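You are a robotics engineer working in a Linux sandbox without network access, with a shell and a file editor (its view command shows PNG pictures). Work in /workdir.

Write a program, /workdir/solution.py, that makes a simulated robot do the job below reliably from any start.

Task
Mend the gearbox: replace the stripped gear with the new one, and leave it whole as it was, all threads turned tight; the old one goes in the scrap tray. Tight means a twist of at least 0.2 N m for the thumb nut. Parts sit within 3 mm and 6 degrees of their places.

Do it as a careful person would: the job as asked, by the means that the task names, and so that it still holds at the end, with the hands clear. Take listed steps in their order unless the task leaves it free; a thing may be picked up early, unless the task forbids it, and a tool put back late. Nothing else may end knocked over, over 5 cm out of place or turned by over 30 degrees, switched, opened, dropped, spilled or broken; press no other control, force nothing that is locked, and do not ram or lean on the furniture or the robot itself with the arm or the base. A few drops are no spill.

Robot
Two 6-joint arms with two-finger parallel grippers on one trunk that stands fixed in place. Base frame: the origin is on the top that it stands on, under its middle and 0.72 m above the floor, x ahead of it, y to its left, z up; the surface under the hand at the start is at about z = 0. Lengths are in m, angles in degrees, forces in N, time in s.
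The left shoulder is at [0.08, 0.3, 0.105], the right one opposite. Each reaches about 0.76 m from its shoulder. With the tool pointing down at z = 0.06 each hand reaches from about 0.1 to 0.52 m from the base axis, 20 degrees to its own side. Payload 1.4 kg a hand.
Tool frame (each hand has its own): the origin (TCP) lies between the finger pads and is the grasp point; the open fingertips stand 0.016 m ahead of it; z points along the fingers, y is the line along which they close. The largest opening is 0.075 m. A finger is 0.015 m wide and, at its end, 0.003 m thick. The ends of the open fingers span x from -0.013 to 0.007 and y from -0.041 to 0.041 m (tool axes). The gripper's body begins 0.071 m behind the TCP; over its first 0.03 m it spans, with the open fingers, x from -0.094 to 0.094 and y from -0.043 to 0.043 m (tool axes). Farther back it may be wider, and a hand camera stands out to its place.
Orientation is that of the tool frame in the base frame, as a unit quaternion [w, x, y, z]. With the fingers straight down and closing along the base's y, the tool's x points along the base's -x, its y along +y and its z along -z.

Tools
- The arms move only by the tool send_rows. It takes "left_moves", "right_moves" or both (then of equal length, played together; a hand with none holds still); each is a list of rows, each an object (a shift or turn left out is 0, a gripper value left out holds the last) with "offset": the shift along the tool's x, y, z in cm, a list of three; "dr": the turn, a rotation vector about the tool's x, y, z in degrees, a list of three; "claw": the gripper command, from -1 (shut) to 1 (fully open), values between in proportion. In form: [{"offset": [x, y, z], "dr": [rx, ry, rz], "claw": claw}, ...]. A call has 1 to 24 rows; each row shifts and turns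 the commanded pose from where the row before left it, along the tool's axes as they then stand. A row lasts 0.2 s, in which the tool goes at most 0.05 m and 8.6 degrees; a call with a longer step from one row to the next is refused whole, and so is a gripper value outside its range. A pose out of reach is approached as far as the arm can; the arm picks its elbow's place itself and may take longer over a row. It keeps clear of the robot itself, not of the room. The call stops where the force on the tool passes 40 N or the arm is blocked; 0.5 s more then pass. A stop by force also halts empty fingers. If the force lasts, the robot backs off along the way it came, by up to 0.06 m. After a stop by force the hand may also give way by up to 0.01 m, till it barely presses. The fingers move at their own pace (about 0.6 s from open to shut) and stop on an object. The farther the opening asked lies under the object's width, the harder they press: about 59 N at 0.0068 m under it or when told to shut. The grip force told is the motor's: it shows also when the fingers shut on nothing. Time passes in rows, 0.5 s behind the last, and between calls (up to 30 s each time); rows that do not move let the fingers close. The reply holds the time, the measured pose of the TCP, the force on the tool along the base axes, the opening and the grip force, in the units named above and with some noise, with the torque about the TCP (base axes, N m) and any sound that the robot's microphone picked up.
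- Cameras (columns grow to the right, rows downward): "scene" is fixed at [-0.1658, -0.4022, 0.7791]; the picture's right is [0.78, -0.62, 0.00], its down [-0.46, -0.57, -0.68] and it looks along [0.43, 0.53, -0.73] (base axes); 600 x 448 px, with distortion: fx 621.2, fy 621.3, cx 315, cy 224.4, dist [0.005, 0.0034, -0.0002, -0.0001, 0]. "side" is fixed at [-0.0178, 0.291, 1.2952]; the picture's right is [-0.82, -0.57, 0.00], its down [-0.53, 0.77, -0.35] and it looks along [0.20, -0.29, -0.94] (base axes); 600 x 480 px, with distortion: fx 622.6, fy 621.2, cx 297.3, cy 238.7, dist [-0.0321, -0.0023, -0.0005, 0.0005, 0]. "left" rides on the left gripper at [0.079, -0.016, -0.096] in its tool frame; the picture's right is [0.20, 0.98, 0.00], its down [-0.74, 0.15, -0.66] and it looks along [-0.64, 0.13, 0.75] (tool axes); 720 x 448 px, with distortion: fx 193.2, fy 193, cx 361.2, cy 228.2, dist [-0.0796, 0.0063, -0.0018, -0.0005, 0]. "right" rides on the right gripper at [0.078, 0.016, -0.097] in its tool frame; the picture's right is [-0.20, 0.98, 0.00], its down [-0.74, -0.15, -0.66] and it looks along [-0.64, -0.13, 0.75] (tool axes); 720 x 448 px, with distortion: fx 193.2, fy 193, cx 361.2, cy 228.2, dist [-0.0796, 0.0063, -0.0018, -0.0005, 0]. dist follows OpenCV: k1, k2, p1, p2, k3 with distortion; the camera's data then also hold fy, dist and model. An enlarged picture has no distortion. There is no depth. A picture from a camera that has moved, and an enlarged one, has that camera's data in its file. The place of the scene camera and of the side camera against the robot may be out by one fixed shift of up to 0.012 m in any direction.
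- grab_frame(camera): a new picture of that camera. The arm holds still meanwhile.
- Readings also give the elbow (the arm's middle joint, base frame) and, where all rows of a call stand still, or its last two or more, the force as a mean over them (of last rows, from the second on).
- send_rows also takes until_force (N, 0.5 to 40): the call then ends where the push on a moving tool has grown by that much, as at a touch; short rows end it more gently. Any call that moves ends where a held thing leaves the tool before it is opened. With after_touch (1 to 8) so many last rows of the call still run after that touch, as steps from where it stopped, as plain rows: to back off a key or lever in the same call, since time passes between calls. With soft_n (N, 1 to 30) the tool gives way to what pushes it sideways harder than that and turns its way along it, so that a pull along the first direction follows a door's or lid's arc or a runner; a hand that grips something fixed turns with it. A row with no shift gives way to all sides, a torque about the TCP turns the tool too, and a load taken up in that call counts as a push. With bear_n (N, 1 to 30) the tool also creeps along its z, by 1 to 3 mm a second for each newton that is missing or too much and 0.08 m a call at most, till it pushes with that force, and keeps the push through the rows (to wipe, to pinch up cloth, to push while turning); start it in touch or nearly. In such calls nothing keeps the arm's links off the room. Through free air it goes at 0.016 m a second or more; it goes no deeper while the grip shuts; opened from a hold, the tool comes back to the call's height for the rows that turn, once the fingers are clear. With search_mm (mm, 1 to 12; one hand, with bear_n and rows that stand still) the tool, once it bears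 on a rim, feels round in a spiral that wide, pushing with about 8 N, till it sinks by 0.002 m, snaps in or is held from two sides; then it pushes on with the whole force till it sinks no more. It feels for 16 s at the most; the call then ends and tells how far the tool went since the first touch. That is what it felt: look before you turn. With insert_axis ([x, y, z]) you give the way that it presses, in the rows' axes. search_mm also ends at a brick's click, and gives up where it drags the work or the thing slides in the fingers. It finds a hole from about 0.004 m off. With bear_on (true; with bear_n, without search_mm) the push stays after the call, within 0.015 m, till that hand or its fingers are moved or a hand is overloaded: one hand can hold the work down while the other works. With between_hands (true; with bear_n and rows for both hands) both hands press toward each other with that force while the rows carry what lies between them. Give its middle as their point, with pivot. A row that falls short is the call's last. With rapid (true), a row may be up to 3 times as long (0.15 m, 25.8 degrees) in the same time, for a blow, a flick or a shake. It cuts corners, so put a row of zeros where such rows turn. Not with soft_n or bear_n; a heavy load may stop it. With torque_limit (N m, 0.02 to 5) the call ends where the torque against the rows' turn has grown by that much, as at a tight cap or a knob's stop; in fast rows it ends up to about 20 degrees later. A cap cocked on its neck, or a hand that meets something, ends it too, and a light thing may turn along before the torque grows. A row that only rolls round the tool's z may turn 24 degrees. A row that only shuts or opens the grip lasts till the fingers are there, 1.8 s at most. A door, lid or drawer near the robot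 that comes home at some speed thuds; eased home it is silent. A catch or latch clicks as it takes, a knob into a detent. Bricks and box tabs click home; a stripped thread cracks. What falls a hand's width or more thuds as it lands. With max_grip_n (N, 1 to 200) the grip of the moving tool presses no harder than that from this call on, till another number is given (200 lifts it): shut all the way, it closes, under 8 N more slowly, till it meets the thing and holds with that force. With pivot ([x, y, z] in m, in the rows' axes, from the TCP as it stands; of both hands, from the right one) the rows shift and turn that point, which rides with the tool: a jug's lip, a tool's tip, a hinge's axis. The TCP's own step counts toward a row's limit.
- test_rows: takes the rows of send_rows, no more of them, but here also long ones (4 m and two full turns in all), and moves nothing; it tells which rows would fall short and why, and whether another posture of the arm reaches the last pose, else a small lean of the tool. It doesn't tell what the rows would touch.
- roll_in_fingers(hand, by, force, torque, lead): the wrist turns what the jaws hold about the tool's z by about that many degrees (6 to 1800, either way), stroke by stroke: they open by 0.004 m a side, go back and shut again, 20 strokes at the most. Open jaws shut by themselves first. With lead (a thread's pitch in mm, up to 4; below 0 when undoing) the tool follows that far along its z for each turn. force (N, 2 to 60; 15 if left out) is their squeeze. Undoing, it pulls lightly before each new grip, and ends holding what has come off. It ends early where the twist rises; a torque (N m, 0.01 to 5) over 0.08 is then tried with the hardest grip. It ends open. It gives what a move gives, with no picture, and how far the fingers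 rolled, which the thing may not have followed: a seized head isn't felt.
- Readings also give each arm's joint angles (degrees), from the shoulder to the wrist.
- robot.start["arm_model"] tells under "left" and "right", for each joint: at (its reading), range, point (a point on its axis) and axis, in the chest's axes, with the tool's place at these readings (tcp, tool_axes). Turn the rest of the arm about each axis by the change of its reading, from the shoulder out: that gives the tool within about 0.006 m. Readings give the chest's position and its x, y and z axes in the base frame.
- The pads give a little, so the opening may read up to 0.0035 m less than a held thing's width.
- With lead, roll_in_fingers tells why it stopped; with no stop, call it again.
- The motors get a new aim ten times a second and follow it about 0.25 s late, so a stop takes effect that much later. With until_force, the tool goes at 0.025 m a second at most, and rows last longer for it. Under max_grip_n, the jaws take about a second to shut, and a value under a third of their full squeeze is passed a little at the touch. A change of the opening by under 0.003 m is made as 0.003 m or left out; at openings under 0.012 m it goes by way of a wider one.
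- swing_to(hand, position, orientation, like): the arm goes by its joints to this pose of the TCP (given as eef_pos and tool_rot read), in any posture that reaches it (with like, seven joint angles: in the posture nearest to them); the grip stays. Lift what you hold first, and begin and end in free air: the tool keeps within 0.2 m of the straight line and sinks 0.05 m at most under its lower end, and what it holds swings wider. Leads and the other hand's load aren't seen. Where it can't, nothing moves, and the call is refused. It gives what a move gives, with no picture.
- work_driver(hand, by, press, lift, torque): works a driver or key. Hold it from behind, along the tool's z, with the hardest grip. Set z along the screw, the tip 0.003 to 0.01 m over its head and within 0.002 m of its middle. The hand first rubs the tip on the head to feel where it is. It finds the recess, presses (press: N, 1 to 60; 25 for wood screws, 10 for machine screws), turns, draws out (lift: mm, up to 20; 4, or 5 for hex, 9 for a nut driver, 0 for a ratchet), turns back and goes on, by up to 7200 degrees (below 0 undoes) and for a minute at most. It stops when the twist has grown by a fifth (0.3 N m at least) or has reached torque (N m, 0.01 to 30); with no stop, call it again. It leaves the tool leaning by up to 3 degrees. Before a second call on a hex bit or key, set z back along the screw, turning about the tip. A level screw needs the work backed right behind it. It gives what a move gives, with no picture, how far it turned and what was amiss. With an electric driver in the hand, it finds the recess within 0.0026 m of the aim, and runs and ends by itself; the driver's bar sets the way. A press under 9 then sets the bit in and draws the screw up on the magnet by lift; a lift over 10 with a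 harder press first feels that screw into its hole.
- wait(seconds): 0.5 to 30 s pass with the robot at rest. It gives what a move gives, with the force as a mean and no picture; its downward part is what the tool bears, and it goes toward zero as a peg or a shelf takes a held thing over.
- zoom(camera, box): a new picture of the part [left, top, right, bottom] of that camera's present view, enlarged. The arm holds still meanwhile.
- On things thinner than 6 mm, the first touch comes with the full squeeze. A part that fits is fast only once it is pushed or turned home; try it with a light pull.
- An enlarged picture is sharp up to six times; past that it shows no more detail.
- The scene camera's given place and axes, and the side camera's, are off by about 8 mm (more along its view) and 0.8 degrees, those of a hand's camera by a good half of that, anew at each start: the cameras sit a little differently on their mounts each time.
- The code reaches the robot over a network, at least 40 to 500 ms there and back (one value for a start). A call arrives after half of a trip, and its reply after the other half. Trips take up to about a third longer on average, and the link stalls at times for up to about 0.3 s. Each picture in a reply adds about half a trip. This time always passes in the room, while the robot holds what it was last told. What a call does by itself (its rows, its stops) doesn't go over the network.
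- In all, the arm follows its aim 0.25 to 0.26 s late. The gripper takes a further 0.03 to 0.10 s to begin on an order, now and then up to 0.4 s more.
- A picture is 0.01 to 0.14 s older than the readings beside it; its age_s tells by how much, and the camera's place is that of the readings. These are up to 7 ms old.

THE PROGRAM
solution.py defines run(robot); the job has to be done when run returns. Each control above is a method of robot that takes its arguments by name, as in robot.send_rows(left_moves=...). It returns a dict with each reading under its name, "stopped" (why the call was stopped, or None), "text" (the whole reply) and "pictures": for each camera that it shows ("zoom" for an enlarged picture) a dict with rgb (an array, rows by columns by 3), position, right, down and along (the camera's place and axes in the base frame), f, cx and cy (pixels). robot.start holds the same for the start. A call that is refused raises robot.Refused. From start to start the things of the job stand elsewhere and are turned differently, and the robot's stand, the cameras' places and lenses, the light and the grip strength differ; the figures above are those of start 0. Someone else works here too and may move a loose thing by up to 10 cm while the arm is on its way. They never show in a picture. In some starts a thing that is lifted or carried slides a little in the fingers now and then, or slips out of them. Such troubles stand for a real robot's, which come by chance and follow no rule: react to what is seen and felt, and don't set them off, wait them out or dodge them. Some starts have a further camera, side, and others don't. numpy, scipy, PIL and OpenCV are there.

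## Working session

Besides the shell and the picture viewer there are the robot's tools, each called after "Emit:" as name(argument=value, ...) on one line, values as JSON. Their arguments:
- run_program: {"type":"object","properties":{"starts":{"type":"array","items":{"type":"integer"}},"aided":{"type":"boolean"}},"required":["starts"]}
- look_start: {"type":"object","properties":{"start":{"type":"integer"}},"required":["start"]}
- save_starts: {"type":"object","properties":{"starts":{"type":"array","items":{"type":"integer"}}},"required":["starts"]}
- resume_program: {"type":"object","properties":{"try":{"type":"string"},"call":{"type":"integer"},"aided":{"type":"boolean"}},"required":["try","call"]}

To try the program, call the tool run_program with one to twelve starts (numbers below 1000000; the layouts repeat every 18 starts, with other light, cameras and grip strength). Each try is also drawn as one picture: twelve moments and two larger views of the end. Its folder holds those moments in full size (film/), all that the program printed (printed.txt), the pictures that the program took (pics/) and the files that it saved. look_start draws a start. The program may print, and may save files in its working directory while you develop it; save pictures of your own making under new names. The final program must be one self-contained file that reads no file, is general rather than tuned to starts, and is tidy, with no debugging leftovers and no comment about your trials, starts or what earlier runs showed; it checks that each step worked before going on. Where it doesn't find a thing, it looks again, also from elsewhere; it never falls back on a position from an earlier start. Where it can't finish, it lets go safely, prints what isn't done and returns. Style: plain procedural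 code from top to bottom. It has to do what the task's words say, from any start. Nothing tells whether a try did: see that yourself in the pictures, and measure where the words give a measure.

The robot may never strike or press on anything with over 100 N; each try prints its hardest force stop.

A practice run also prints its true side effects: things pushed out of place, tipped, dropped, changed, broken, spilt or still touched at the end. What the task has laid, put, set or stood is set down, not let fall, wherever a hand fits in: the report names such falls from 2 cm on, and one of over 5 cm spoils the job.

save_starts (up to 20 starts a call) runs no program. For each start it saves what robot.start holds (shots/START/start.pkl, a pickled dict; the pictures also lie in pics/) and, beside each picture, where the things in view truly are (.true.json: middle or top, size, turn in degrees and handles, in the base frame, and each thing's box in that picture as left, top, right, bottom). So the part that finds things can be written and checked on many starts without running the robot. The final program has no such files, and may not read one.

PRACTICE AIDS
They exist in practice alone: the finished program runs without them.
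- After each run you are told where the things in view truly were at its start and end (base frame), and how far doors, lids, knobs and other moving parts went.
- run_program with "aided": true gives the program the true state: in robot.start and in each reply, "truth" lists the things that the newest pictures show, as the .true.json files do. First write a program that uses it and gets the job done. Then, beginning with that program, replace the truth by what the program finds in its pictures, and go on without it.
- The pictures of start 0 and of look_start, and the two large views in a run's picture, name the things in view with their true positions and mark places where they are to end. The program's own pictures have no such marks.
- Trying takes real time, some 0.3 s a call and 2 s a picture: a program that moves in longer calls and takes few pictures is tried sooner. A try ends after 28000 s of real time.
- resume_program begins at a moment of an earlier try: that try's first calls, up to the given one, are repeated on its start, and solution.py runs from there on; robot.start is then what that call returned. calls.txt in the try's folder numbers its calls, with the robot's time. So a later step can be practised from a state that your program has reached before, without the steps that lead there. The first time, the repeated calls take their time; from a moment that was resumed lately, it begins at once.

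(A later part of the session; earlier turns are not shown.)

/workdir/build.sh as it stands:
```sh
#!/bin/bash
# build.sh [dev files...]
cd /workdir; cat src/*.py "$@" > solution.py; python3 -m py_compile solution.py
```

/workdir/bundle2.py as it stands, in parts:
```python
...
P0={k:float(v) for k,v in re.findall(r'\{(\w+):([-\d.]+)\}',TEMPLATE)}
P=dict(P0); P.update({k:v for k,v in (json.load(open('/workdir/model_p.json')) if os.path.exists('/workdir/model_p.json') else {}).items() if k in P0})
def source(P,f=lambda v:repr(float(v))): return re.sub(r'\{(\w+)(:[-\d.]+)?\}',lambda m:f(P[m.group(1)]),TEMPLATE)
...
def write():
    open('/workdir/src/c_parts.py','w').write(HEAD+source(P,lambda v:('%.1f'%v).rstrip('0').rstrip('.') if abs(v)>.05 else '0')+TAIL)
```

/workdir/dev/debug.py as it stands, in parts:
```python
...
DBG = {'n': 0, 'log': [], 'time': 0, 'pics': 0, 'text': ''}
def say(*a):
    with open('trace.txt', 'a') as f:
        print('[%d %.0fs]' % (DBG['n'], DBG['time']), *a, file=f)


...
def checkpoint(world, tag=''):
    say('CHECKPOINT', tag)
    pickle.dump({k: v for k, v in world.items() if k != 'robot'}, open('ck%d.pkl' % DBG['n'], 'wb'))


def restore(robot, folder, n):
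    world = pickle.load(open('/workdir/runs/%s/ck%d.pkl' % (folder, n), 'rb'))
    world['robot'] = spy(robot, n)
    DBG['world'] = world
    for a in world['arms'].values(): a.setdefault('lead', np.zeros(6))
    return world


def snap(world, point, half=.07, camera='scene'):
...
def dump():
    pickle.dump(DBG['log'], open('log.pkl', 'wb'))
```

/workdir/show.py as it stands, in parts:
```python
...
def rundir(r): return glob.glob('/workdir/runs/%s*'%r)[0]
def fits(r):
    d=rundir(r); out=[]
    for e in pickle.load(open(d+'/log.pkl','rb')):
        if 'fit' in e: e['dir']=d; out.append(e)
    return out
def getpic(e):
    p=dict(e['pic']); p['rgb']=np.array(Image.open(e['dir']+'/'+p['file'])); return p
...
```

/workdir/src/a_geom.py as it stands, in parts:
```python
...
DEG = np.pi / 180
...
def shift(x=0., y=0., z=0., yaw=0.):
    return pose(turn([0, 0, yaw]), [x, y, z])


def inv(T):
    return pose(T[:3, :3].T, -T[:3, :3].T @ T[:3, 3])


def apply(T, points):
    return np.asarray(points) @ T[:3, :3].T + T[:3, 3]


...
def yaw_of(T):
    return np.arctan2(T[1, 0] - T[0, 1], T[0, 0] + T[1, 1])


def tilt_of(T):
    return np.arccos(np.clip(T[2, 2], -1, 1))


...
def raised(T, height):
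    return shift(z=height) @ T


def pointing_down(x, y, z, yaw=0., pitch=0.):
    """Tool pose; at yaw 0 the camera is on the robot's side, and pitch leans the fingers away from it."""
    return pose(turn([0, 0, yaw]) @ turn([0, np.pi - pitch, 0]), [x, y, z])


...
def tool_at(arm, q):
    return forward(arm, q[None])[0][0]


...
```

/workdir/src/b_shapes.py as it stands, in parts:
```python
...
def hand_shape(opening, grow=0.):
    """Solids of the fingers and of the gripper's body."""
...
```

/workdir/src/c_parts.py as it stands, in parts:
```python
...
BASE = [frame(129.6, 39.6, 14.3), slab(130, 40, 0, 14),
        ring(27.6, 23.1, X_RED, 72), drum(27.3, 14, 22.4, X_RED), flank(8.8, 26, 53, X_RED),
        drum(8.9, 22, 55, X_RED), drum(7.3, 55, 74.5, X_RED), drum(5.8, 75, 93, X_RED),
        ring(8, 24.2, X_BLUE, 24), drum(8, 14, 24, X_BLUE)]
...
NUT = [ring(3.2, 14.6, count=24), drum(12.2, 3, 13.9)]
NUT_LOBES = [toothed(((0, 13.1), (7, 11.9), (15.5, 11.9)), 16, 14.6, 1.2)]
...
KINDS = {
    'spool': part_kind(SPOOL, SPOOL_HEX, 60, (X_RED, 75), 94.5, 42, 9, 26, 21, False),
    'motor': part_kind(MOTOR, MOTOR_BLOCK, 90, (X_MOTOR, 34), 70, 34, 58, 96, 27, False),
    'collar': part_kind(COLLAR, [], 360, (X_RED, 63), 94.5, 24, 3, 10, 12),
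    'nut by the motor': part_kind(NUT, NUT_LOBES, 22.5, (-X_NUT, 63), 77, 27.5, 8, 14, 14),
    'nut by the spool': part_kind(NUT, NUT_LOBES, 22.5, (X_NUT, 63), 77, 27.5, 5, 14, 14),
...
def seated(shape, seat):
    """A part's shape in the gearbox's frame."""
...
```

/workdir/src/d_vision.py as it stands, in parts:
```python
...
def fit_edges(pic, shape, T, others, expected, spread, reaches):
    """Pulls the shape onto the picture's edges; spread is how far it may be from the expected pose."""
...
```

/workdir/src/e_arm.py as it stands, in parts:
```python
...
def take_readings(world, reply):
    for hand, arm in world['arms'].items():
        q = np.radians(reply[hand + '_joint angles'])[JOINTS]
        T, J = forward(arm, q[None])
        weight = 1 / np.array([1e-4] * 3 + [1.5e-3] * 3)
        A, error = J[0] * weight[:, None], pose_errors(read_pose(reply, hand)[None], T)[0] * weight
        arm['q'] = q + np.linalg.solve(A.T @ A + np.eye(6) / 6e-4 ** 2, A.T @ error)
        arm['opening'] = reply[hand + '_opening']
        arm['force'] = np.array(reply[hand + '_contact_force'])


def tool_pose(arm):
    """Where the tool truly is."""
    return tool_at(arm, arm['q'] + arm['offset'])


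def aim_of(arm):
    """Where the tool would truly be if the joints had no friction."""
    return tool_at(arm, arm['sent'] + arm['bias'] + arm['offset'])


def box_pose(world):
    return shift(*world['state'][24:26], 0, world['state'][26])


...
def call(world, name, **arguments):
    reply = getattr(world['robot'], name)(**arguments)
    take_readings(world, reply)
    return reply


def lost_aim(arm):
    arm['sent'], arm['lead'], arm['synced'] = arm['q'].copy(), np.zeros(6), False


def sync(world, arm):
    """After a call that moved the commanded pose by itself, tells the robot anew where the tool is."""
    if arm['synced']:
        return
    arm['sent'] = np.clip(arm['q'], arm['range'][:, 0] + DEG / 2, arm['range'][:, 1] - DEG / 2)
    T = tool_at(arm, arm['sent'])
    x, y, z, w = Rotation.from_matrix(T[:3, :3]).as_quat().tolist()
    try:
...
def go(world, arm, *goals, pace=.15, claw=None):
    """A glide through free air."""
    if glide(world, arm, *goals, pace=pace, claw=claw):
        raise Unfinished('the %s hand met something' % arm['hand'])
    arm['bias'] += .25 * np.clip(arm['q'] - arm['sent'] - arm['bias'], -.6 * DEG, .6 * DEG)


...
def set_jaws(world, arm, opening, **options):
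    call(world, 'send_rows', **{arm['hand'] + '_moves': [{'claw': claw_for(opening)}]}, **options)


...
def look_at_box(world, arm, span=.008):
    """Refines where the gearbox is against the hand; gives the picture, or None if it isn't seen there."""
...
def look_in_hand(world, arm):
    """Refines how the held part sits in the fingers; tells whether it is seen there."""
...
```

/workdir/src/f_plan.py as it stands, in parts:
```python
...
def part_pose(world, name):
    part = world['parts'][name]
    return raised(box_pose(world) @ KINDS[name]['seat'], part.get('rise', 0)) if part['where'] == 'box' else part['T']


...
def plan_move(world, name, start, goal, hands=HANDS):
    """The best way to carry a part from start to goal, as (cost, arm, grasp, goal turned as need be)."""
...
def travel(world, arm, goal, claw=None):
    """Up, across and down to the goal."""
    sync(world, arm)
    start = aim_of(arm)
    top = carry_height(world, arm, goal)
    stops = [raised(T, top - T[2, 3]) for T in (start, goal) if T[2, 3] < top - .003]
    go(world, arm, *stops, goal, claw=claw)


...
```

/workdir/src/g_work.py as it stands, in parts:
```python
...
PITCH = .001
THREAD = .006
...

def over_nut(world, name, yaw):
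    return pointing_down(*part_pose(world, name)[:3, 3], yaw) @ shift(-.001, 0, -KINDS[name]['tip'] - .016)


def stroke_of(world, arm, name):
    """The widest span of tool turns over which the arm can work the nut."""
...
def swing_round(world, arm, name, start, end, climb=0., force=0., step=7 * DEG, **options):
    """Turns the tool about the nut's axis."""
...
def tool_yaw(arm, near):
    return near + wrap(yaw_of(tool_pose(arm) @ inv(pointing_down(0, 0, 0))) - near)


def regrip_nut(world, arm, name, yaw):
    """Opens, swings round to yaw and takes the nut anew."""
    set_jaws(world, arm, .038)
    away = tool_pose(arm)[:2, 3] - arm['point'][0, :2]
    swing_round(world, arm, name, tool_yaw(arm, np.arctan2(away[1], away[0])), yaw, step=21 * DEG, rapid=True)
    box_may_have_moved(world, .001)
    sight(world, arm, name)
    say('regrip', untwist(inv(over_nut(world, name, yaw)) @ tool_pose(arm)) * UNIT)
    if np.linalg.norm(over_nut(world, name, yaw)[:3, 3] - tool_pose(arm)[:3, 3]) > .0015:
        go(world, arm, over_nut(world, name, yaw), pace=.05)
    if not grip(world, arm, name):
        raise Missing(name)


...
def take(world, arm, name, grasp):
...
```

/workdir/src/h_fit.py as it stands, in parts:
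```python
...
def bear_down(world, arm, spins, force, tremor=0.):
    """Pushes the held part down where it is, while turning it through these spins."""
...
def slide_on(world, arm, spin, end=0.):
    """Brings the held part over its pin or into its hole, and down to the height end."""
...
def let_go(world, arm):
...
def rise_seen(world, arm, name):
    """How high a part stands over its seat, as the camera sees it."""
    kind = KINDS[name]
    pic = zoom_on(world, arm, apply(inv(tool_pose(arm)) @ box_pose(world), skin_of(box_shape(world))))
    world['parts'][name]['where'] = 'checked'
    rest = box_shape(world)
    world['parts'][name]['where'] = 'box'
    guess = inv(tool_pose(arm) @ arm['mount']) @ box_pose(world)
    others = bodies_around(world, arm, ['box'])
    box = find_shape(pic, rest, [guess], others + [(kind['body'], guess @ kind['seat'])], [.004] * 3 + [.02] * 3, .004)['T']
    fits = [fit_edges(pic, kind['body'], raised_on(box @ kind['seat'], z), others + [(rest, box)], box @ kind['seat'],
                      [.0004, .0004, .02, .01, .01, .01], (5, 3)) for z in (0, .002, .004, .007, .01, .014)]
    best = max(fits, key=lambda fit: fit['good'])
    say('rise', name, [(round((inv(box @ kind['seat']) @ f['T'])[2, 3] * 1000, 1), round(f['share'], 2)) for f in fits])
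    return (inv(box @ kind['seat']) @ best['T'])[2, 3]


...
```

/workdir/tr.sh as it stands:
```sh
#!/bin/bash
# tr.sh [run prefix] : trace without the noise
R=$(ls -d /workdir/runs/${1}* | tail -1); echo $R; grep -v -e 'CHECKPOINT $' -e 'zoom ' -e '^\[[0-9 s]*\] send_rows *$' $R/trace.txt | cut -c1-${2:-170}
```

View /workdir/runs/014_start4/film.png

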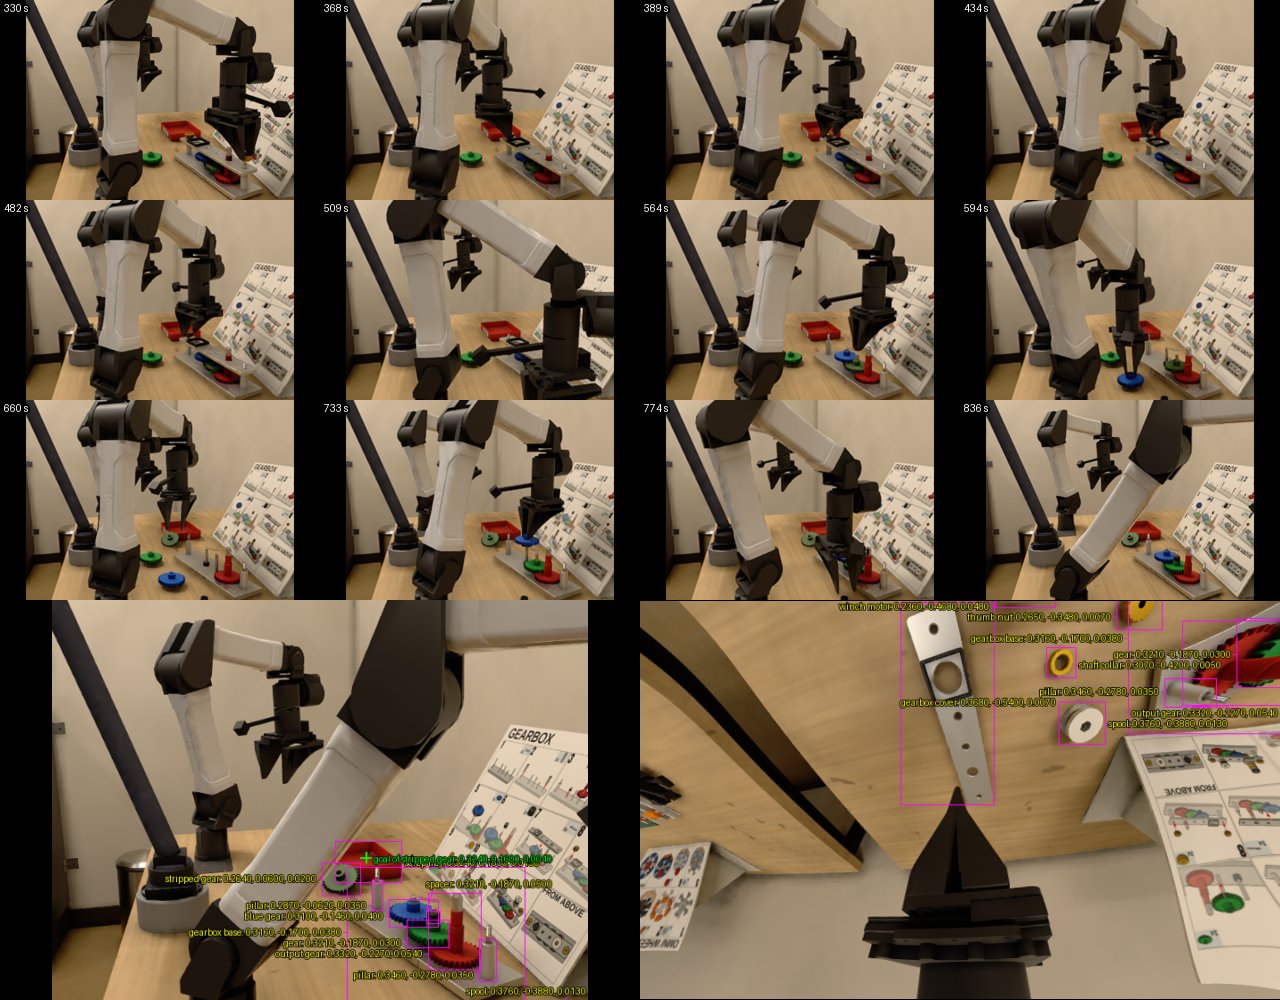

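```bash
cd /workdir && cat > /tmp/a.py <<'E'
exec(open('/workdir/show.py').read().split("if __name__")[0])
for r in ('010','013'):
    L=pickle.load(open(rundir(r)+'/log.pkl','rb'))
    for e in L:
        if e.get('call')=='swing_to': print(e['n'],'swing')
        if 'fit' in e and e['fit'].startswith(('look_at_part','look_at_box')):
            a=e['arms']['right']; print(e['n'],e['fit'][8:22],(a['q']/DEG).round(0)[5],(a['q']-a['sent'])/DEG)
E
python3 /tmp/a.py | awk 'NR%2==0 || /swing/' | head -70
```

```text
196 box 105.0 [-0.07  0.07 -0.19  0.06  0.   -1.03]
214 box 96.0 [-0.05 -0.79  0.4   0.15  0.28 -1.23]
221 box 112.0 [-0.24 -0.33  0.62  0.   -0.3  -1.24]
235 box 113.0 [ 0.17 -0.48  0.5   0.24 -0.09 -1.14]
249 box 113.0 [ 0.35 -0.75  0.71 -0.06 -0.02 -1.13]
262 box 112.0 [ 0.2  -0.14  0.36  0.17 -0.22 -1.57]
276 box 113.0 [ 0.4  -0.53  0.92 -0.24  0.05 -1.26]
292 part:nut by th -25.0 [ 0.63  1.86 -1.47 -0.71  0.11 -1.14]
297 box 95.0 [ 0.01  0.64 -0.41 -0.07  0.08 -2.01]
310 part:cover -35.0 [ 1.34  2.51 -3.38  1.25  0.14 -0.57]
315 box -74.0 [-0.12 -0.13  0.36 -0.28 -0.22 -1.98]
322 box 9.0 [ 0.44  0.39 -0.67  0.36  0.01 -1.81]
329 box 10.0 [ 0.11  0.12 -0.1   0.04 -0.22 -1.62]
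339 box 18.0 [ 0.58 -0.07 -0.27  0.31 -0.17 -1.36]
346 box 17.0 [ 0.21  0.06  0.4  -0.5   0.13 -1.69]
356 box 18.0 [ 0.57 -0.08  0.19 -0.52 -0.17 -1.37]
362 box 76.0 [ 0.07  0.51 -0.3  -0.31 -0.08 -1.87]
368 box -17.0 [ 0.34 -0.21  0.06  0.25  0.   -1.73]
380 part:stripped  -46.0 [ 1.18 -1.73  2.6  -1.22  0.35 -0.65]
385 box -74.0 [ 0.19 -0.1   0.47 -0.24 -0.28 -1.87]
```

```bash
cd /workdir
python3 - <<'E'
import re
p='/workdir/src/e_arm.py'; s=open(p).read()
s=s.replace('''def lost_aim(arm):
    arm['sent'], arm['lead'], arm['synced'] = arm['q'].copy(), np.zeros(6), False


def sync(world, arm):
    """After a call that moved the commanded pose by itself, tells the robot anew where the tool is."""
    if arm['synced']:
        return
    arm['sent'] = np.clip(arm['q'], arm['range'][:, 0] + DEG / 2, arm['range'][:, 1] - DEG / 2)
    T = tool_at(arm, arm['sent'])
''','''def lost_aim(arm):
    arm['sent'], arm['lead'], arm['synced'] = arm['q'].copy(), np.zeros(6), False


def sync(world, arm):
    """Rows only add to the commanded pose; this states it outright where it may have drifted."""
    if arm['synced']:
        return
    arm['sent'], arm['lead'] = np.clip(arm['sent'], *(arm['range'] + [DEG / 2, -DEG / 2]).T), np.zeros(6)
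    T = tool_at(arm, arm['sent'])
''')
s=s.replace("""        arm['force'] = np.array(reply[hand + '_contact_force'])
""","""        arm['force'], arm['torque'] = np.array(reply[hand + '_contact_force']), np.array(reply[hand + '_torque'])
""")
open(p,'w').write(s)
p='/workdir/src/f_plan.py'; s=open(p).read()
s=s.replace('''    """Up, across and down to the goal."""
    sync(world, arm)
''','''    """Up, across and down to the goal."""
    arm['synced'] = False
    sync(world, arm)
''')
open(p,'w').write(s)
p='/workdir/src/h_fit.py'; s=open(p).read()
s=s.replace("say('rise', name, [(round((inv(box @ kind['seat']) @ f['T'])[2, 3] * 1000, 1), round(f['share'], 2)) for f in fits])","say('rise', name, np.array([((inv(box @ kind['seat']) @ f['T'])[2, 3] * 1000, f['share']) for f in fits]).ravel())")
s+='''

def screw_on(world, arm, name):
    """Turns the nut down its thread until it is tight."""
    part = world['parts'][name]
    low, high = stroke_of(world, arm, name)
    say('stroke', low / DEG, high / DEG)
    sink = PITCH * (high - low) / (2 * np.pi)
    seat = box_pose(world) @ KINDS[name]['seat']
    part['rise'] = slide_on(world, arm, yaw_of(inv(seat) @ over_nut(world, name, high) @ part['in hand']), THREAD)
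    say('RISE', part['rise'] * 1000)
    part['where'], arm['holds'] = 'box', None
    for _ in range(int(2.5 * THREAD / sink)):
        stopped = swing_round(world, arm, name, high, low, -sink, 3., torque_limit=.35)
        say('turned', (tool_yaw(arm, (low + high) / 2) - high) / DEG, arm['torque'], arm['force'], stopped)
        if stopped:
            checkpoint(world, 'stopped')
            return
        regrip_nut(world, arm, name, high, True)
'''
open(p,'w').write(s)
p='/workdir/src/g_work.py'; s=open(p).read()
s=s.replace("def regrip_nut(world, arm, name, yaw):","def regrip_nut(world, arm, name, yaw, measure=False):")
s=s.replace("""    say('regrip',""","""    if measure:
        world['parts'][name]['rise'] = rise_seen(world, arm, name)
    say('regrip',""")
s=s.replace("""def over_nut(world, name, yaw):
    return pointing_down(*part_pose(world, name)[:3, 3], yaw) @""","""def over_nut(world, name, yaw):
    foot = raised(box_pose(world) @ KINDS[name]['seat'], world['parts'][name]['rise'])[:3, 3]
    return pointing_down(*foot, yaw) @""")
open(p,'w').write(s)
E
cat > dev/x8.py <<'E'


def run(robot):
    try:
        world = restore(robot, '014_start4', 519)
        DBG['n'] = 520
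        arm = world['arms']['right']
        take_readings(world, robot.start); lost_aim(arm); arm['bias'][:] = 0
        arm['holds'] = None
        world['parts']['cover'].update({'where': 'table', 'T': shift(.352, -.542, 0, 4 * DEG)})
        for name in ('cover', 'nut by the motor', 'nut by the spool'):
            seat = box_pose(world) @ KINDS[name]['seat']
            cost, arm, G, goal = plan_move(world, name, part_pose(world, name), seat, ['right'])
            spin = yaw_of(inv(seat) @ goal)
            say('PLAN', name, cost, yaw_of(G @ inv(pointing_down(0, 0, 0))) / DEG, tilt_of(G @ inv(pointing_down(0, 0, 0))) / DEG, spin / DEG)
            take(world, arm, name, G)
            checkpoint(world, 'holding ' + name)
            if name == 'cover':
                h = slide_on(world, arm, spin)
                say('HEIGHT', h * 1000)
                bear_down(world, arm, [spin] * 8, 6., .4 * DEG)
                snap(world, tool_pose(arm)[:3, 3] - [0, 0, .01])
                let_go(world, arm)
            else:
                screw_on(world, arm, name)
                call(world, 'wait', seconds=.5); say('wait', arm['torque'])
                sync(world, arm)
                set_jaws(world, arm, .04)
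                go(world, arm, raised(aim_of(arm), .025))
            look_at_box(world, arm)
            rise_seen(world, arm, name)
            checkpoint(world, name)
    except Exception:
        import traceback; say(traceback.format_exc())
    finally:
        dump()
E
./build.sh dev/debug.py dev/x8.py
```

```text
(no output)
```

Emit:
resume_program(try="014_start4", call=520)

```text
start 4: the program ran to its end; ended at 846 s after 3 calls; force stops 0; side effects: none; picture: runs/015_start4/film.png
truly, at the start (base frame, m): gearbox base middle [0.316, -0.17, 0.038], turned -76.0 degrees; output gear middle [0.331, -0.228, 0.054], turned -76.0 degrees; spacer middle [0.31, -0.146, 0.019], turned -76.0 degrees; gear middle [0.176, -0.063, 0.016], turned 59.0 degrees; blue gear middle [0.31, -0.146, 0.04], turned -76.0 degrees; pillar middle [0.289, -0.061, 0.035], turned -76.0 degrees; pillar middle [0.344, -0.279, 0.035], turned -76.0 degrees; gearbox cover middle [0.316, -0.17, 0.063], turned -76.0 degrees; shaft collar middle [0.331, -0.228, 0.068], turned -76.0 degrees; thumb nut middle [0.289, -0.061, 0.07], turned -76.0 degrees; thumb nut middle [0.344, -0.279, 0.07], turned -76.0 degrees; winch motor middle [0.3, -0.105, 0.082], turned -76.0 degrees; spool middle [0.331, -0.228, 0.088], turned -76.0 degrees; stripped gear middle [0.321, -0.187, 0.03], turned -76.0 degrees; scrap tray top [0.324, 0.16, 0.004], turned -87.0 degrees; scrap tray middle [0.324, 0.16, 0.015], turned -87.0 degrees
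truly, at the end (base frame, m): gearbox base middle [0.316, -0.17, 0.038], turned -75.0 degrees; output gear middle [0.332, -0.228, 0.054], turned -75.0 degrees; spacer middle [0.31, -0.146, 0.019], turned -74.0 degrees; gear middle [0.321, -0.187, 0.03], turned -13.0 degrees; blue gear middle [0.31, -0.146, 0.04], turned -74.0 degrees; spacer middle [0.321, -0.187, 0.05], turned -76.0 degrees; pillar middle [0.287, -0.062, 0.035], turned -75.0 degrees; pillar middle [0.346, -0.278, 0.035], turned -75.0 degrees; gearbox cover middle [0.254, -0.201, 0.012], turned -81.0 degrees; shaft collar middle [0.307, -0.42, 0.005], turned 0.0 degrees; thumb nut middle [0.218, -0.396, 0.007], turned 120.0 degrees; thumb nut middle [0.265, -0.348, 0.007], turned -109.0 degrees; winch motor middle [0.236, -0.468, 0.048], turned -8.0 degrees; spool middle [0.376, -0.388, 0.013], turned -34.0 degrees; stripped gear middle [0.264, 0.06, 0.02], turned -12.0 degrees; scrap tray top [0.324, 0.16, 0.004], turned -87.0 degrees
```

```bash
cd /workdir && ./tr.sh 015 290; tail -6 runs/015_start4/calls.txt
```

```text
/workdir/runs/015_start4
[520 0s] PLAN cover 3.29491504898444 0.0 0.0 0.0
[523 846s]   fit look_at_part:cover p523 share 0.04 good 23 [-0.93 -7.14  0.81  0.28 -0.66 -1.68]
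[523 846s] Traceback (most recent call last):
  File "solution.py", line 1297, in run
    take(world, arm, name, G)
    ~~~~^^^^^^^^^^^^^^^^^^^^^
  File "solution.py", line 1031, in take
    reach_for(world, arm, name, grasp)
    ~~~~~~~~~^^^^^^^^^^^^^^^^^^^^^^^^^
  File "solution.py", line 937, in reach_for
    sight(world, arm, name)
    ~~~~~^^^^^^^^^^^^^^^^^^
  File "solution.py", line 925, in sight
    raise Missing(name)
<run_path>.Missing: cover

518 833.3 s send_rows
519 833.5 s zoom
520 839.4 s send_rows
521 840.3 s swing_to
522 845.7 s send_rows
523 845.9 s zoom
```

View /workdir/runs/015_start4/film.png

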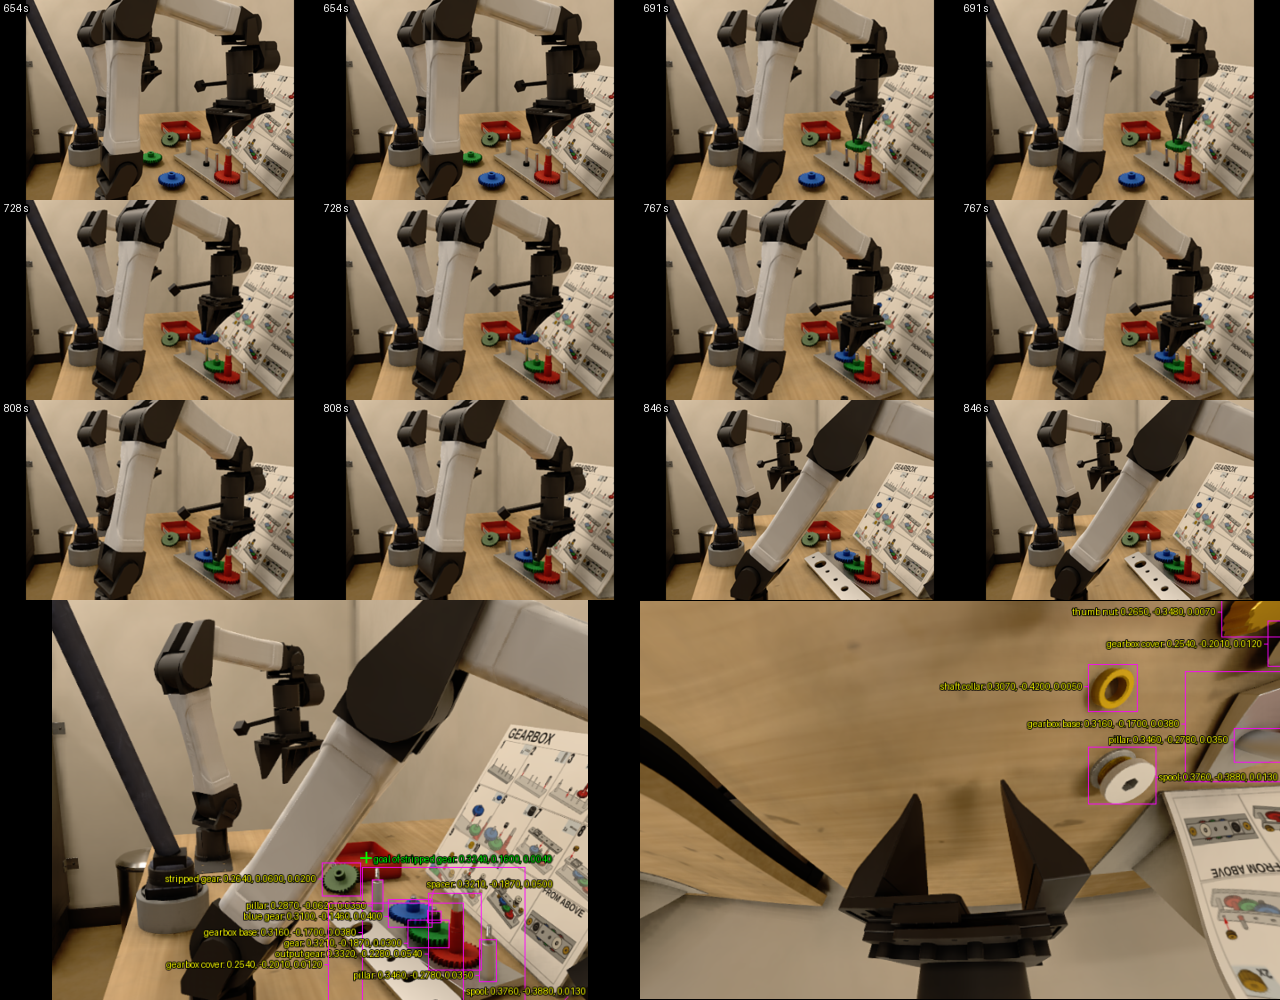

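```bash
cd /workdir && python3 - <<'E'
p='/workdir/dev/x8.py'; s=open(p).read()
a=s.index("        DBG['n'] = 520"); b=s.index("        for name in")
s=s[:a]+"""        arm = world['arms']['right']
        take_readings(world, robot.start); lost_aim(arm); arm['bias'][:] = 0
        say(arm['opening'])
"""+s[b:]
s=s.replace("""            cost, arm, G, goal = plan_move(world, name, part_pose(world, name), seat, ['right'])
            spin = yaw_of(inv(seat) @ goal)
            say('PLAN', name, cost, yaw_of(G @ inv(pointing_down(0, 0, 0))) / DEG, tilt_of(G @ inv(pointing_down(0, 0, 0))) / DEG, spin / DEG)
            take(world, arm, name, G)
""","""            spin = 0
            if name != 'cover':
                cost, arm, G, goal = plan_move(world, name, part_pose(world, name), seat, ['right'])
                take(world, arm, name, G)
""")
open(p,'w').write(s)
E
./build.sh dev/debug.py dev/x8.py
```

```text
(no output)
```

Emit:
resume_program(try="014_start4", call=519)

```text
start 4: the program ran to its end; ended at 936 s after 65 calls; force stops 0; side effects: winch nut0 is still touched; picture: runs/016_start4/film.png
truly, at the start (base frame, m): gearbox base middle [0.316, -0.17, 0.038], turned -76.0 degrees; output gear middle [0.331, -0.228, 0.054], turned -76.0 degrees; spacer middle [0.31, -0.146, 0.019], turned -76.0 degrees; gear middle [0.176, -0.063, 0.016], turned 59.0 degrees; blue gear middle [0.31, -0.146, 0.04], turned -76.0 degrees; pillar middle [0.289, -0.061, 0.035], turned -76.0 degrees; pillar middle [0.344, -0.279, 0.035], turned -76.0 degrees; gearbox cover middle [0.316, -0.17, 0.063], turned -76.0 degrees; shaft collar middle [0.331, -0.228, 0.068], turned -76.0 degrees; thumb nut middle [0.289, -0.061, 0.07], turned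 -76.0 degrees; thumb nut middle [0.344, -0.279, 0.07], turned -76.0 degrees; winch motor middle [0.3, -0.105, 0.082], turned -76.0 degrees; spool middle [0.331, -0.228, 0.088], turned -76.0 degrees; stripped gear middle [0.321, -0.187, 0.03], turned -76.0 degrees; scrap tray top [0.324, 0.16, 0.004], turned -87.0 degrees; scrap tray middle [0.324, 0.16, 0.015], turned -87.0 degrees
truly, at the end (base frame, m): gearbox base middle [0.316, -0.17, 0.038], turned -75.0 degrees; output gear middle [0.332, -0.227, 0.054], turned -75.0 degrees; spacer middle [0.31, -0.146, 0.019], turned -75.0 degrees; gear middle [0.321, -0.187, 0.03], turned -12.0 degrees; blue gear middle [0.31, -0.146, 0.04], turned -81.0 degrees; spacer middle [0.321, -0.187, 0.05], turned -75.0 degrees; pillar middle [0.287, -0.062, 0.035], turned -75.0 degrees; pillar middle [0.346, -0.278, 0.035], turned -75.0 degrees; gearbox cover middle [0.317, -0.169, 0.063], turned -75.0 degrees; thumb nut middle [0.283, -0.061, 0.085], turned -140.0 degrees; thumb nut middle [0.265, -0.348, 0.007], turned -109.0 degrees; winch motor middle [0.236, -0.468, 0.048], turned -8.0 degrees; spool middle [0.376, -0.388, 0.013], turned -34.0 degrees; stripped gear middle [0.264, 0.06, 0.02], turned -12.0 degrees; scrap tray top [0.324, 0.16, 0.004], turned -87.0 degrees; leaflet middle [0.515, -0.109, 0.133], turned -93.0 degrees
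```

```bash
cd /workdir && ./tr.sh 016 190
```

```text
/workdir/runs/016_start4
[519 0s] 0.0477
[519 0s] CHECKPOINT holding cover
[522 840s]   fit look_at_box p522 share 0.87 good 114 [-2.37  0.86  5.83  0.74 -0.55  0.15]
[523 840s]   fit look_in_hand:cover p523 share 0.76 good 302 [-0.41  0.02  0.12  0.58  0.28 -0.08]
[523 840s] line up cover [ 1.86 -2.77 42.04 -0.58 -0.24 -0.4 ]
[525 845s]   fit look_at_box p525 share 0.88 good 114 [-1.02  0.27  2.65  0.53 -0.08 -0.18]
[525 845s] line up cover [ 1.57 -2.56 39.5  -0.67 -0.53  0.29]
[527 849s]   fit look_at_box p527 share 0.97 good 97 [1.14 0.11 0.88 0.24 0.06 0.13]
[527 849s] line up cover [-0.82 -0.21 42.32 -0.31 -0.08 -0.2 ]
[529 854s]   fit look_at_box p529 share 0.97 good 92 [-0.    0.5   0.06 -0.    0.01 -0.09]
[529 854s] line up cover [ 1.09  0.55 43.55 -0.06 -0.04  0.04]
[531 858s]   fit look_at_box p531 share 0.97 good 97 [-1.25 -0.18  1.73  1.14 -0.02  0.14]
[531 858s] line up cover [ 0.52 -0.83 43.05  0.01 -0.12 -0.07]
[533 864s] lower 31.965144128595398 [-0.17 -0.07 33.62 -0.12 -0.16  0.12] [ 0.6  0.1 -0.8]
[534 865s] lower 22.62231757561493 [-0.59 -0.15 22.81 -0.05  0.05  0.07] [-0.3  0.4 -0.3]
[535 867s] lower 11.814419791206051 [-0.47  0.3  12.39 -0.08  0.04  0.04] [-0.2  0.1 -0.5]
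[536 868s] lower 1.3872848418644037 [-1.06  0.01  2.75  0.16  0.07  0.06] [-0.6 -0.7 -0.6]
[537 869s] lower -3.0 [-1.02 -0.17 -0.93  0.18  0.25 -0.06] [ 0.8 -0.3  0.7]
[537 869s] HEIGHT -0.9254118022829355
[538 872s] bear 6.0 [ 0.03 -0.48 -1.38 -0.11 -0.08  0.01] [-1.6 -0.3  1.6]
[539 872s]   snap scene
[543 875s]   fit look_at_box p543 share 0.78 good 602 [-1.45 -0.05 -0.51 -0.13  0.15 -0.02]
[544 875s]   fit rise_seen p544 share 0.81 good 247 [ 0.35 -0.09 -0.75  0.14 -0.11 -0.1 ]
[544 875s] rise cover [0.84 0.79 0.88 0.79 0.86 0.79 1.01 0.78 3.98 0.67 8.79 0.44]
[544 875s] CHECKPOINT cover
[548 886s]   fit look_at_part:nut by the motor p548 share 0.77 good 79 [-6.98  3.84  2.62  0.14 -0.4  -2.18]
[548 886s] reach nut by the motor 0.018000000000000002 [-9.51  2.77  1.71  0.48 -1.02 -2.34]
[550 887s]   fit look_at_part:nut by the motor p550 share 0.73 good 75 [-0.41  1.22  0.37  0.45 -0.22 -0.03]
[550 887s] reach nut by the motor 0.018000000000000002 [-1.78 -0.2  -0.04  0.03 -0.25 -0.4 ]
[552 888s]   fit look_at_part:nut by the motor p552 share 0.73 good 76 [-0.28 -0.06 -0.44  0.74  0.05  0.18]
[552 888s] reach nut by the motor 0 [-0.58 -0.36 -1.89  0.14 -0.11  0.2 ]
[555 893s] lifted [ 0.47 -2.24 -0.5   0.44 -0.09 -0.15] [ 0.   0.4 -1.9] 0.0266
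[556 893s]   fit look_in_hand:nut by the motor p556 share 0.75 good 67 [ 0.55  0.17 -0.46  0.95 -0.36 -0.18]
[556 893s] CHECKPOINT holding nut by the motor
[556 893s] stroke -71.46616261364262 168.53383738635736
[559 899s]   fit look_at_box p559 share 0.80 good 541 [-1.82  2.59  0.87  0.27 -0.21  0.34]
[560 899s]   fit look_in_hand:nut by the motor p560 share 0.72 good 65 [-0.15  0.24  0.3   0.17  0.11  0.32]
[560 899s] line up nut by the motor [ 1.47 -1.58 22.46 -0.58 -0.13  0.14]
[562 904s]   fit look_at_box p562 share 0.79 good 534 [ 0.89  0.48  0.51  0.09 -0.05 -0.19]
[562 904s] line up nut by the motor [-0.11 -1.83 18.92 -0.32 -0.06 -0.04]
[564 908s]   fit look_at_box p564 share 0.78 good 540 [ 0.51  0.02 -0.1  -0.03 -0.01 -0.13]
[564 908s] line up nut by the motor [-0.77  0.08 18.82 -0.23  0.04  0.1 ]
[565 910s] lower 7.8213641659715085 [-0.46 -0.23 17.26  0.26  0.56  0.05] [0.3 1.1 9.6]
[567 912s]   fit look_at_box p567 share 0.79 good 549 [-0.7  -0.05  0.1  -0.12  0.21  0.03]
[568 912s]   fit look_in_hand:nut by the motor p568 share 0.73 good 65 [ 0.07 -0.11 -0.15 -0.04 -0.06  0.19]
[568 912s] line up nut by the motor [-0.32 -0.07 22.78  0.41  0.4   0.15]
[569 914s] lower 11.77703481059457 [-0.93 -0.64 17.24  0.24  0.65  0.06] [-0.6 -0.5  4.3]
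[571 915s]   fit look_at_box p571 share 0.79 good 549 [ 0.77  0.29 -0.53 -0.02 -0.06 -0.13]
[572 915s]   fit look_in_hand:nut by the motor p572 share 0.72 good 64 [-0.11  0.16  0.18  0.11  0.14 -0.04]
[572 915s] line up nut by the motor [-0.11  0.13 22.31  0.31  0.51 -0.19]
[573 917s] lower 11.313813527375014 [-0.41 -0.21 17.89  0.07  0.61 -0.17] [-0.7  1.9  7.5]
[575 918s]   fit look_at_box p575 share 0.79 good 543 [ 0.27  0.3   0.39 -0.    0.07 -0.06]
[576 918s]   fit look_in_hand:nut by the motor p576 share 0.74 good 66 [ 0.14 -0.19 -0.22 -0.1  -0.17  0.08]
[576 918s] line up nut by the motor [ 0.81 -0.37 21.54 -0.01  0.02 -0.12]
[578 924s]   fit look_at_box p578 share 0.79 good 544 [-0.68  0.04  0.37  0.1  -0.08  0.17]
[578 924s] line up nut by the motor [-0.06  1.03 18.56  0.21  0.03 -0.2 ]
[580 928s]   fit look_at_box p580 share 0.78 good 537 [ 0.19  0.22  0.06  0.01  0.09 -0.1 ]
[580 928s] line up nut by the motor [ 1.51  0.68 17.77  0.01 -0.38  0.15]
[582 933s]   fit look_at_box p582 share 0.79 good 541 [ 0.75  0.1   0.01 -0.   -0.08 -0.07]
[582 933s] line up nut by the motor [-0.51 -0.23 19.09 -0.13  0.17 -0.14]
[583 935s] lower 8.086845875946286 [-1.08 -0.81 16.9  -0.15  0.59 -0.02] [-0.6  1.3  8.9]
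[584 936s] Traceback (most recent call last):
  File "solution.py", line 1304, in run
    screw_on(world, arm, name)
    ~~~~~~~~^^^^^^^^^^^^^^^^^^
  File "solution.py", line 1178, in screw_on
    part['rise'] = slide_on(world, arm, yaw_of(inv(seat) @ over_nut(world, name, high) @ part['in hand']), THREAD)
                   ~~~~~~~~^^^^^^^^^^^^^^^^^^^^^^^^^^^^^^^^^^^^^^^^^^^^^^^^^^^^^^^^^^^^^^^^^^^^^^^^^^^^^^^^^^^^^^^
  File "solution.py", line 1138, in slide_on
    raise Unfinished('the %s does not go on' % arm['holds'])
<run_path>.Unfinished: the nut by the motor does not go on
```

```bash
cd /workdir && python3 show.py 016 552 560 559 522
```

```text
(no output)
```

View /workdir/v/m.png

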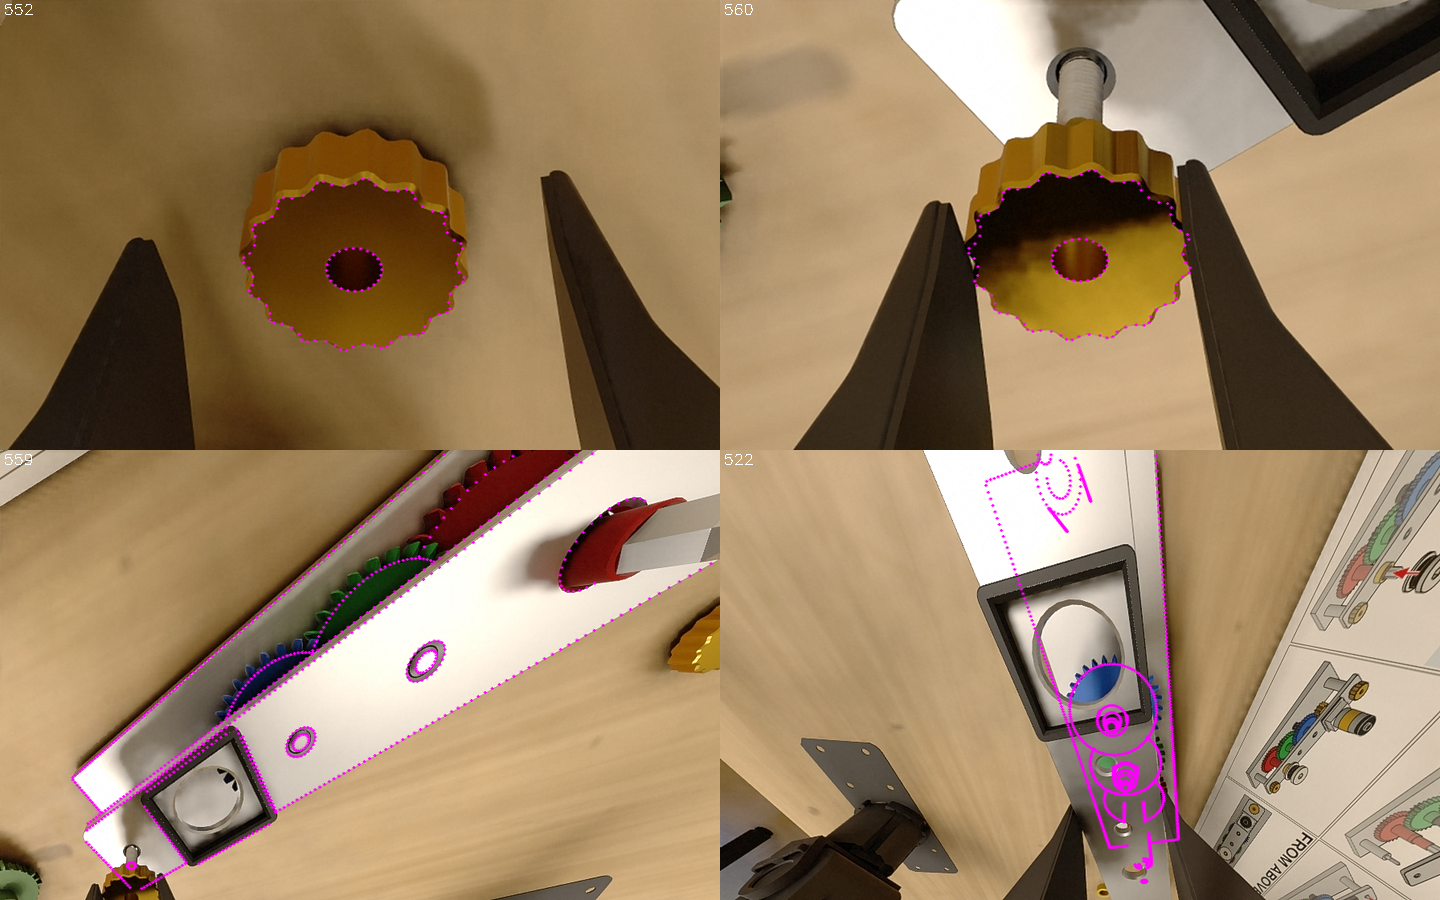

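```bash
cd /workdir && cat > /tmp/a.py <<'E'
exec(open('/workdir/show.py').read().split("if __name__")[0])
for r in ('009','013'):
  for e in fits(r):
    if e['fit']!='look_at_box' or 'cover' not in e['inbox']: continue
    a=e['arms']['right']; tool=inv(e['T'])@inv(a['mount'])
    names=[n for n in e['inbox'] if n.startswith('nut') and np.linalg.norm(KINDS[n]['seat'][:2,3]-tool[:2,3])<.01]
    if not names: continue
    p=getpic(e); s=list(BASE)
    for n in e['inbox']:
        if not n.startswith('nut'): s+=seated(KINDS[n]['body'],KINDS[n]['seat'])
    o=[(hand_shape(a['opening'],1.2),inv(a['mount']))]
    B=fit_edges(p,s,e['T'],o+[(NUT,e['T']@KINDS[names[0]]['seat'])],e['T'],[.002]*3+[.01]*3,(5,3))['T']
    S=B@KINDS[names[0]]['seat']
    best=max((fit_edges(p,NUT+NUT_LOBES,S@shift(z=z,yaw=k*22.5*DEG),o,S@shift(z=z,yaw=k*22.5*DEG),[.01,.01,.01,.003,.003,.3],(5,3,3)) for z in (0,.002,.004,.006) for k in (0,.25,.5,.75)),key=lambda f:f['good'])
    top=apply(inv(S)@best['T'],[0,0,.0146]); eye=inv(S)[:3,3]; d=top-eye
    k=-(eye[:2]@d[:2])/(d[:2]@d[:2])
    print(r,e['n'],names[0][-5:],'share %.2f'%best['share'],int(best['good']),top*1000,'scale %.3f'%k,(eye+k*d)*1000,'f',int(p['f']))
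E
python3 /tmp/a.py
```

```text
009 78 spool share 0.73 75 [-2.59  0.57 17.71] scale 1.034 [-0.04 -0.15 14.45] f 271
009 85 spool share 0.88 80 [ 2.6  -0.91 18.32] scale 1.035 [-0.04 -0.14 15.02] f 392
009 90 spool share 0.78 81 [-2.86  0.52 18.51] scale 1.037 [-0.06 -0.24 14.98] f 275
009 97 spool share 0.86 79 [ 2.64 -1.   19.02] scale 1.036 [-0.05 -0.18 15.56] f 393
009 100 spool share 0.74 76 [-3.05  0.76 19.25] scale 1.040 [-0.05 -0.15 15.46] f 271
009 107 spool share 0.87 78 [ 2.57 -0.97 19.27] scale 1.035 [-0.06 -0.2  15.95] f 393
009 111 spool share 0.75 78 [-3.    0.75 19.66] scale 1.038 [-0.04 -0.12 15.97] f 271
009 118 spool share 0.83 75 [ 2.71 -0.99 19.97] scale 1.036 [-0.05 -0.17 16.45] f 395
009 122 spool share 0.76 78 [-3.03  0.79 20.33] scale 1.039 [-0.04 -0.12 16.54] f 272
009 129 spool share 0.85 76 [ 2.55 -0.94 20.23] scale 1.034 [-0.06 -0.2  16.93] f 395
009 133 spool share 0.77 79 [-2.88  0.7  20.58] scale 1.037 [-0.03 -0.11 17.02] f 272
009 140 spool share 0.86 79 [ 2.62 -0.98 21.  ] scale 1.036 [-0.06 -0.22 17.57] f 394
009 143 spool share 0.78 81 [-3.04  0.66 21.22] scale 1.039 [-0.03 -0.13 17.46] f 272
009 150 spool share 0.84 76 [ 2.68 -0.94 21.52] scale 1.036 [-0.05 -0.18 18.05] f 393
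009 155 spool share 0.79 81 [-2.98  0.67 21.64] scale 1.039 [-0.05 -0.17 17.97] f 275
009 162 spool share 0.83 75 [ 2.58 -0.93 21.88] scale 1.035 [-0.05 -0.18 18.49] f 395
009 165 spool share 0.77 79 [-3.02  0.7  22.13] scale 1.039 [-0.04 -0.13 18.43] f 272
009 172 spool share 0.84 76 [ 2.44 -0.93 22.13] scale 1.033 [-0.06 -0.21 18.98] f 396
009 176 spool share 0.75 78 [-3.26  0.84 22.97] scale 1.043 [-0.02 -0.07 18.9 ] f 274
009 183 spool share 0.84 76 [ 2.63 -0.97 22.9 ] scale 1.036 [-0.06 -0.2  19.47] f 396
013 214 motor share 0.89 92 [-3.37 -0.61 19.85] scale 1.045 [ 0.01 -0.08 14.7 ] f 423
013 217 motor share 0.83 86 [-3.42 -0.44 18.67] scale 1.044 [-0.02  0.1  14.46] f 402
013 221 motor share 0.76 79 [-3.32  0.46 18.73] scale 1.043 [ 0.    0.03 14.61] f 403
013 228 motor share 0.76 78 [-3.2   0.31 18.7 ] scale 1.041 [ 0.    0.   14.81] f 402
013 235 motor share 0.76 79 [-3.25  0.36 19.44] scale 1.042 [-0.   -0.03 15.44] f 410
013 242 motor share 0.72 75 [-3.51  0.24 20.25] scale 1.044 [-0.02 -0.17 15.99] f 411
013 249 motor share 0.71 74 [-3.92  0.26 21.43] scale 1.050 [-0.01 -0.14 16.63] f 412
013 256 motor share 0.73 75 [-3.64  0.9  21.64] scale 1.047 [ 0.05  0.37 17.13] f 410
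013 262 motor share 0.74 77 [-3.44  0.23 22.29] scale 1.044 [-0.02 -0.15 18.14] f 410
013 269 motor share 0.73 75 [-3.78  0.17 23.31] scale 1.048 [-0.02 -0.23 18.75] f 412
013 276 motor share 0.73 76 [-3.15  0.22 23.17] scale 1.040 [-0.02 -0.15 19.36] f 410
```

```bash
cd /workdir && python3 - <<'E'
import json
P=json.load(open('/workdir/model_p.json')); P.update(ur=3.37,uz=14.5,u1=13.6,u2=12.36); json.dump(P,open('/workdir/model_p.json','w'))
exec(open('/workdir/bundle2.py').read()); write()
p='/workdir/dev/x8.py'; s=open(p).read()
s=s.replace("'014_start4', 519","'016_start4', 556").replace("        say(arm['opening'])\n","        for _ in range(3): look_in_hand(world, arm)\n")
s=s.replace("('cover', 'nut by the motor', 'nut by the spool')","('nut by the motor', 'nut by the spool')").replace("if name != 'cover':","if name != 'nut by the motor':")
open(p,'w').write(s)
E
grep -n "^NUT" src/c_parts.py; ./build.sh dev/debug.py dev/x8.py
```

```text
41:NUT = [ring(3.4, 14.5, count=24), drum(12.2, 3, 13.9)]
42:NUT_LOBES = [toothed(((0, 13.6), (7, 12.4), (15.5, 12.4)), 16, 14.5, 1.2)]
```

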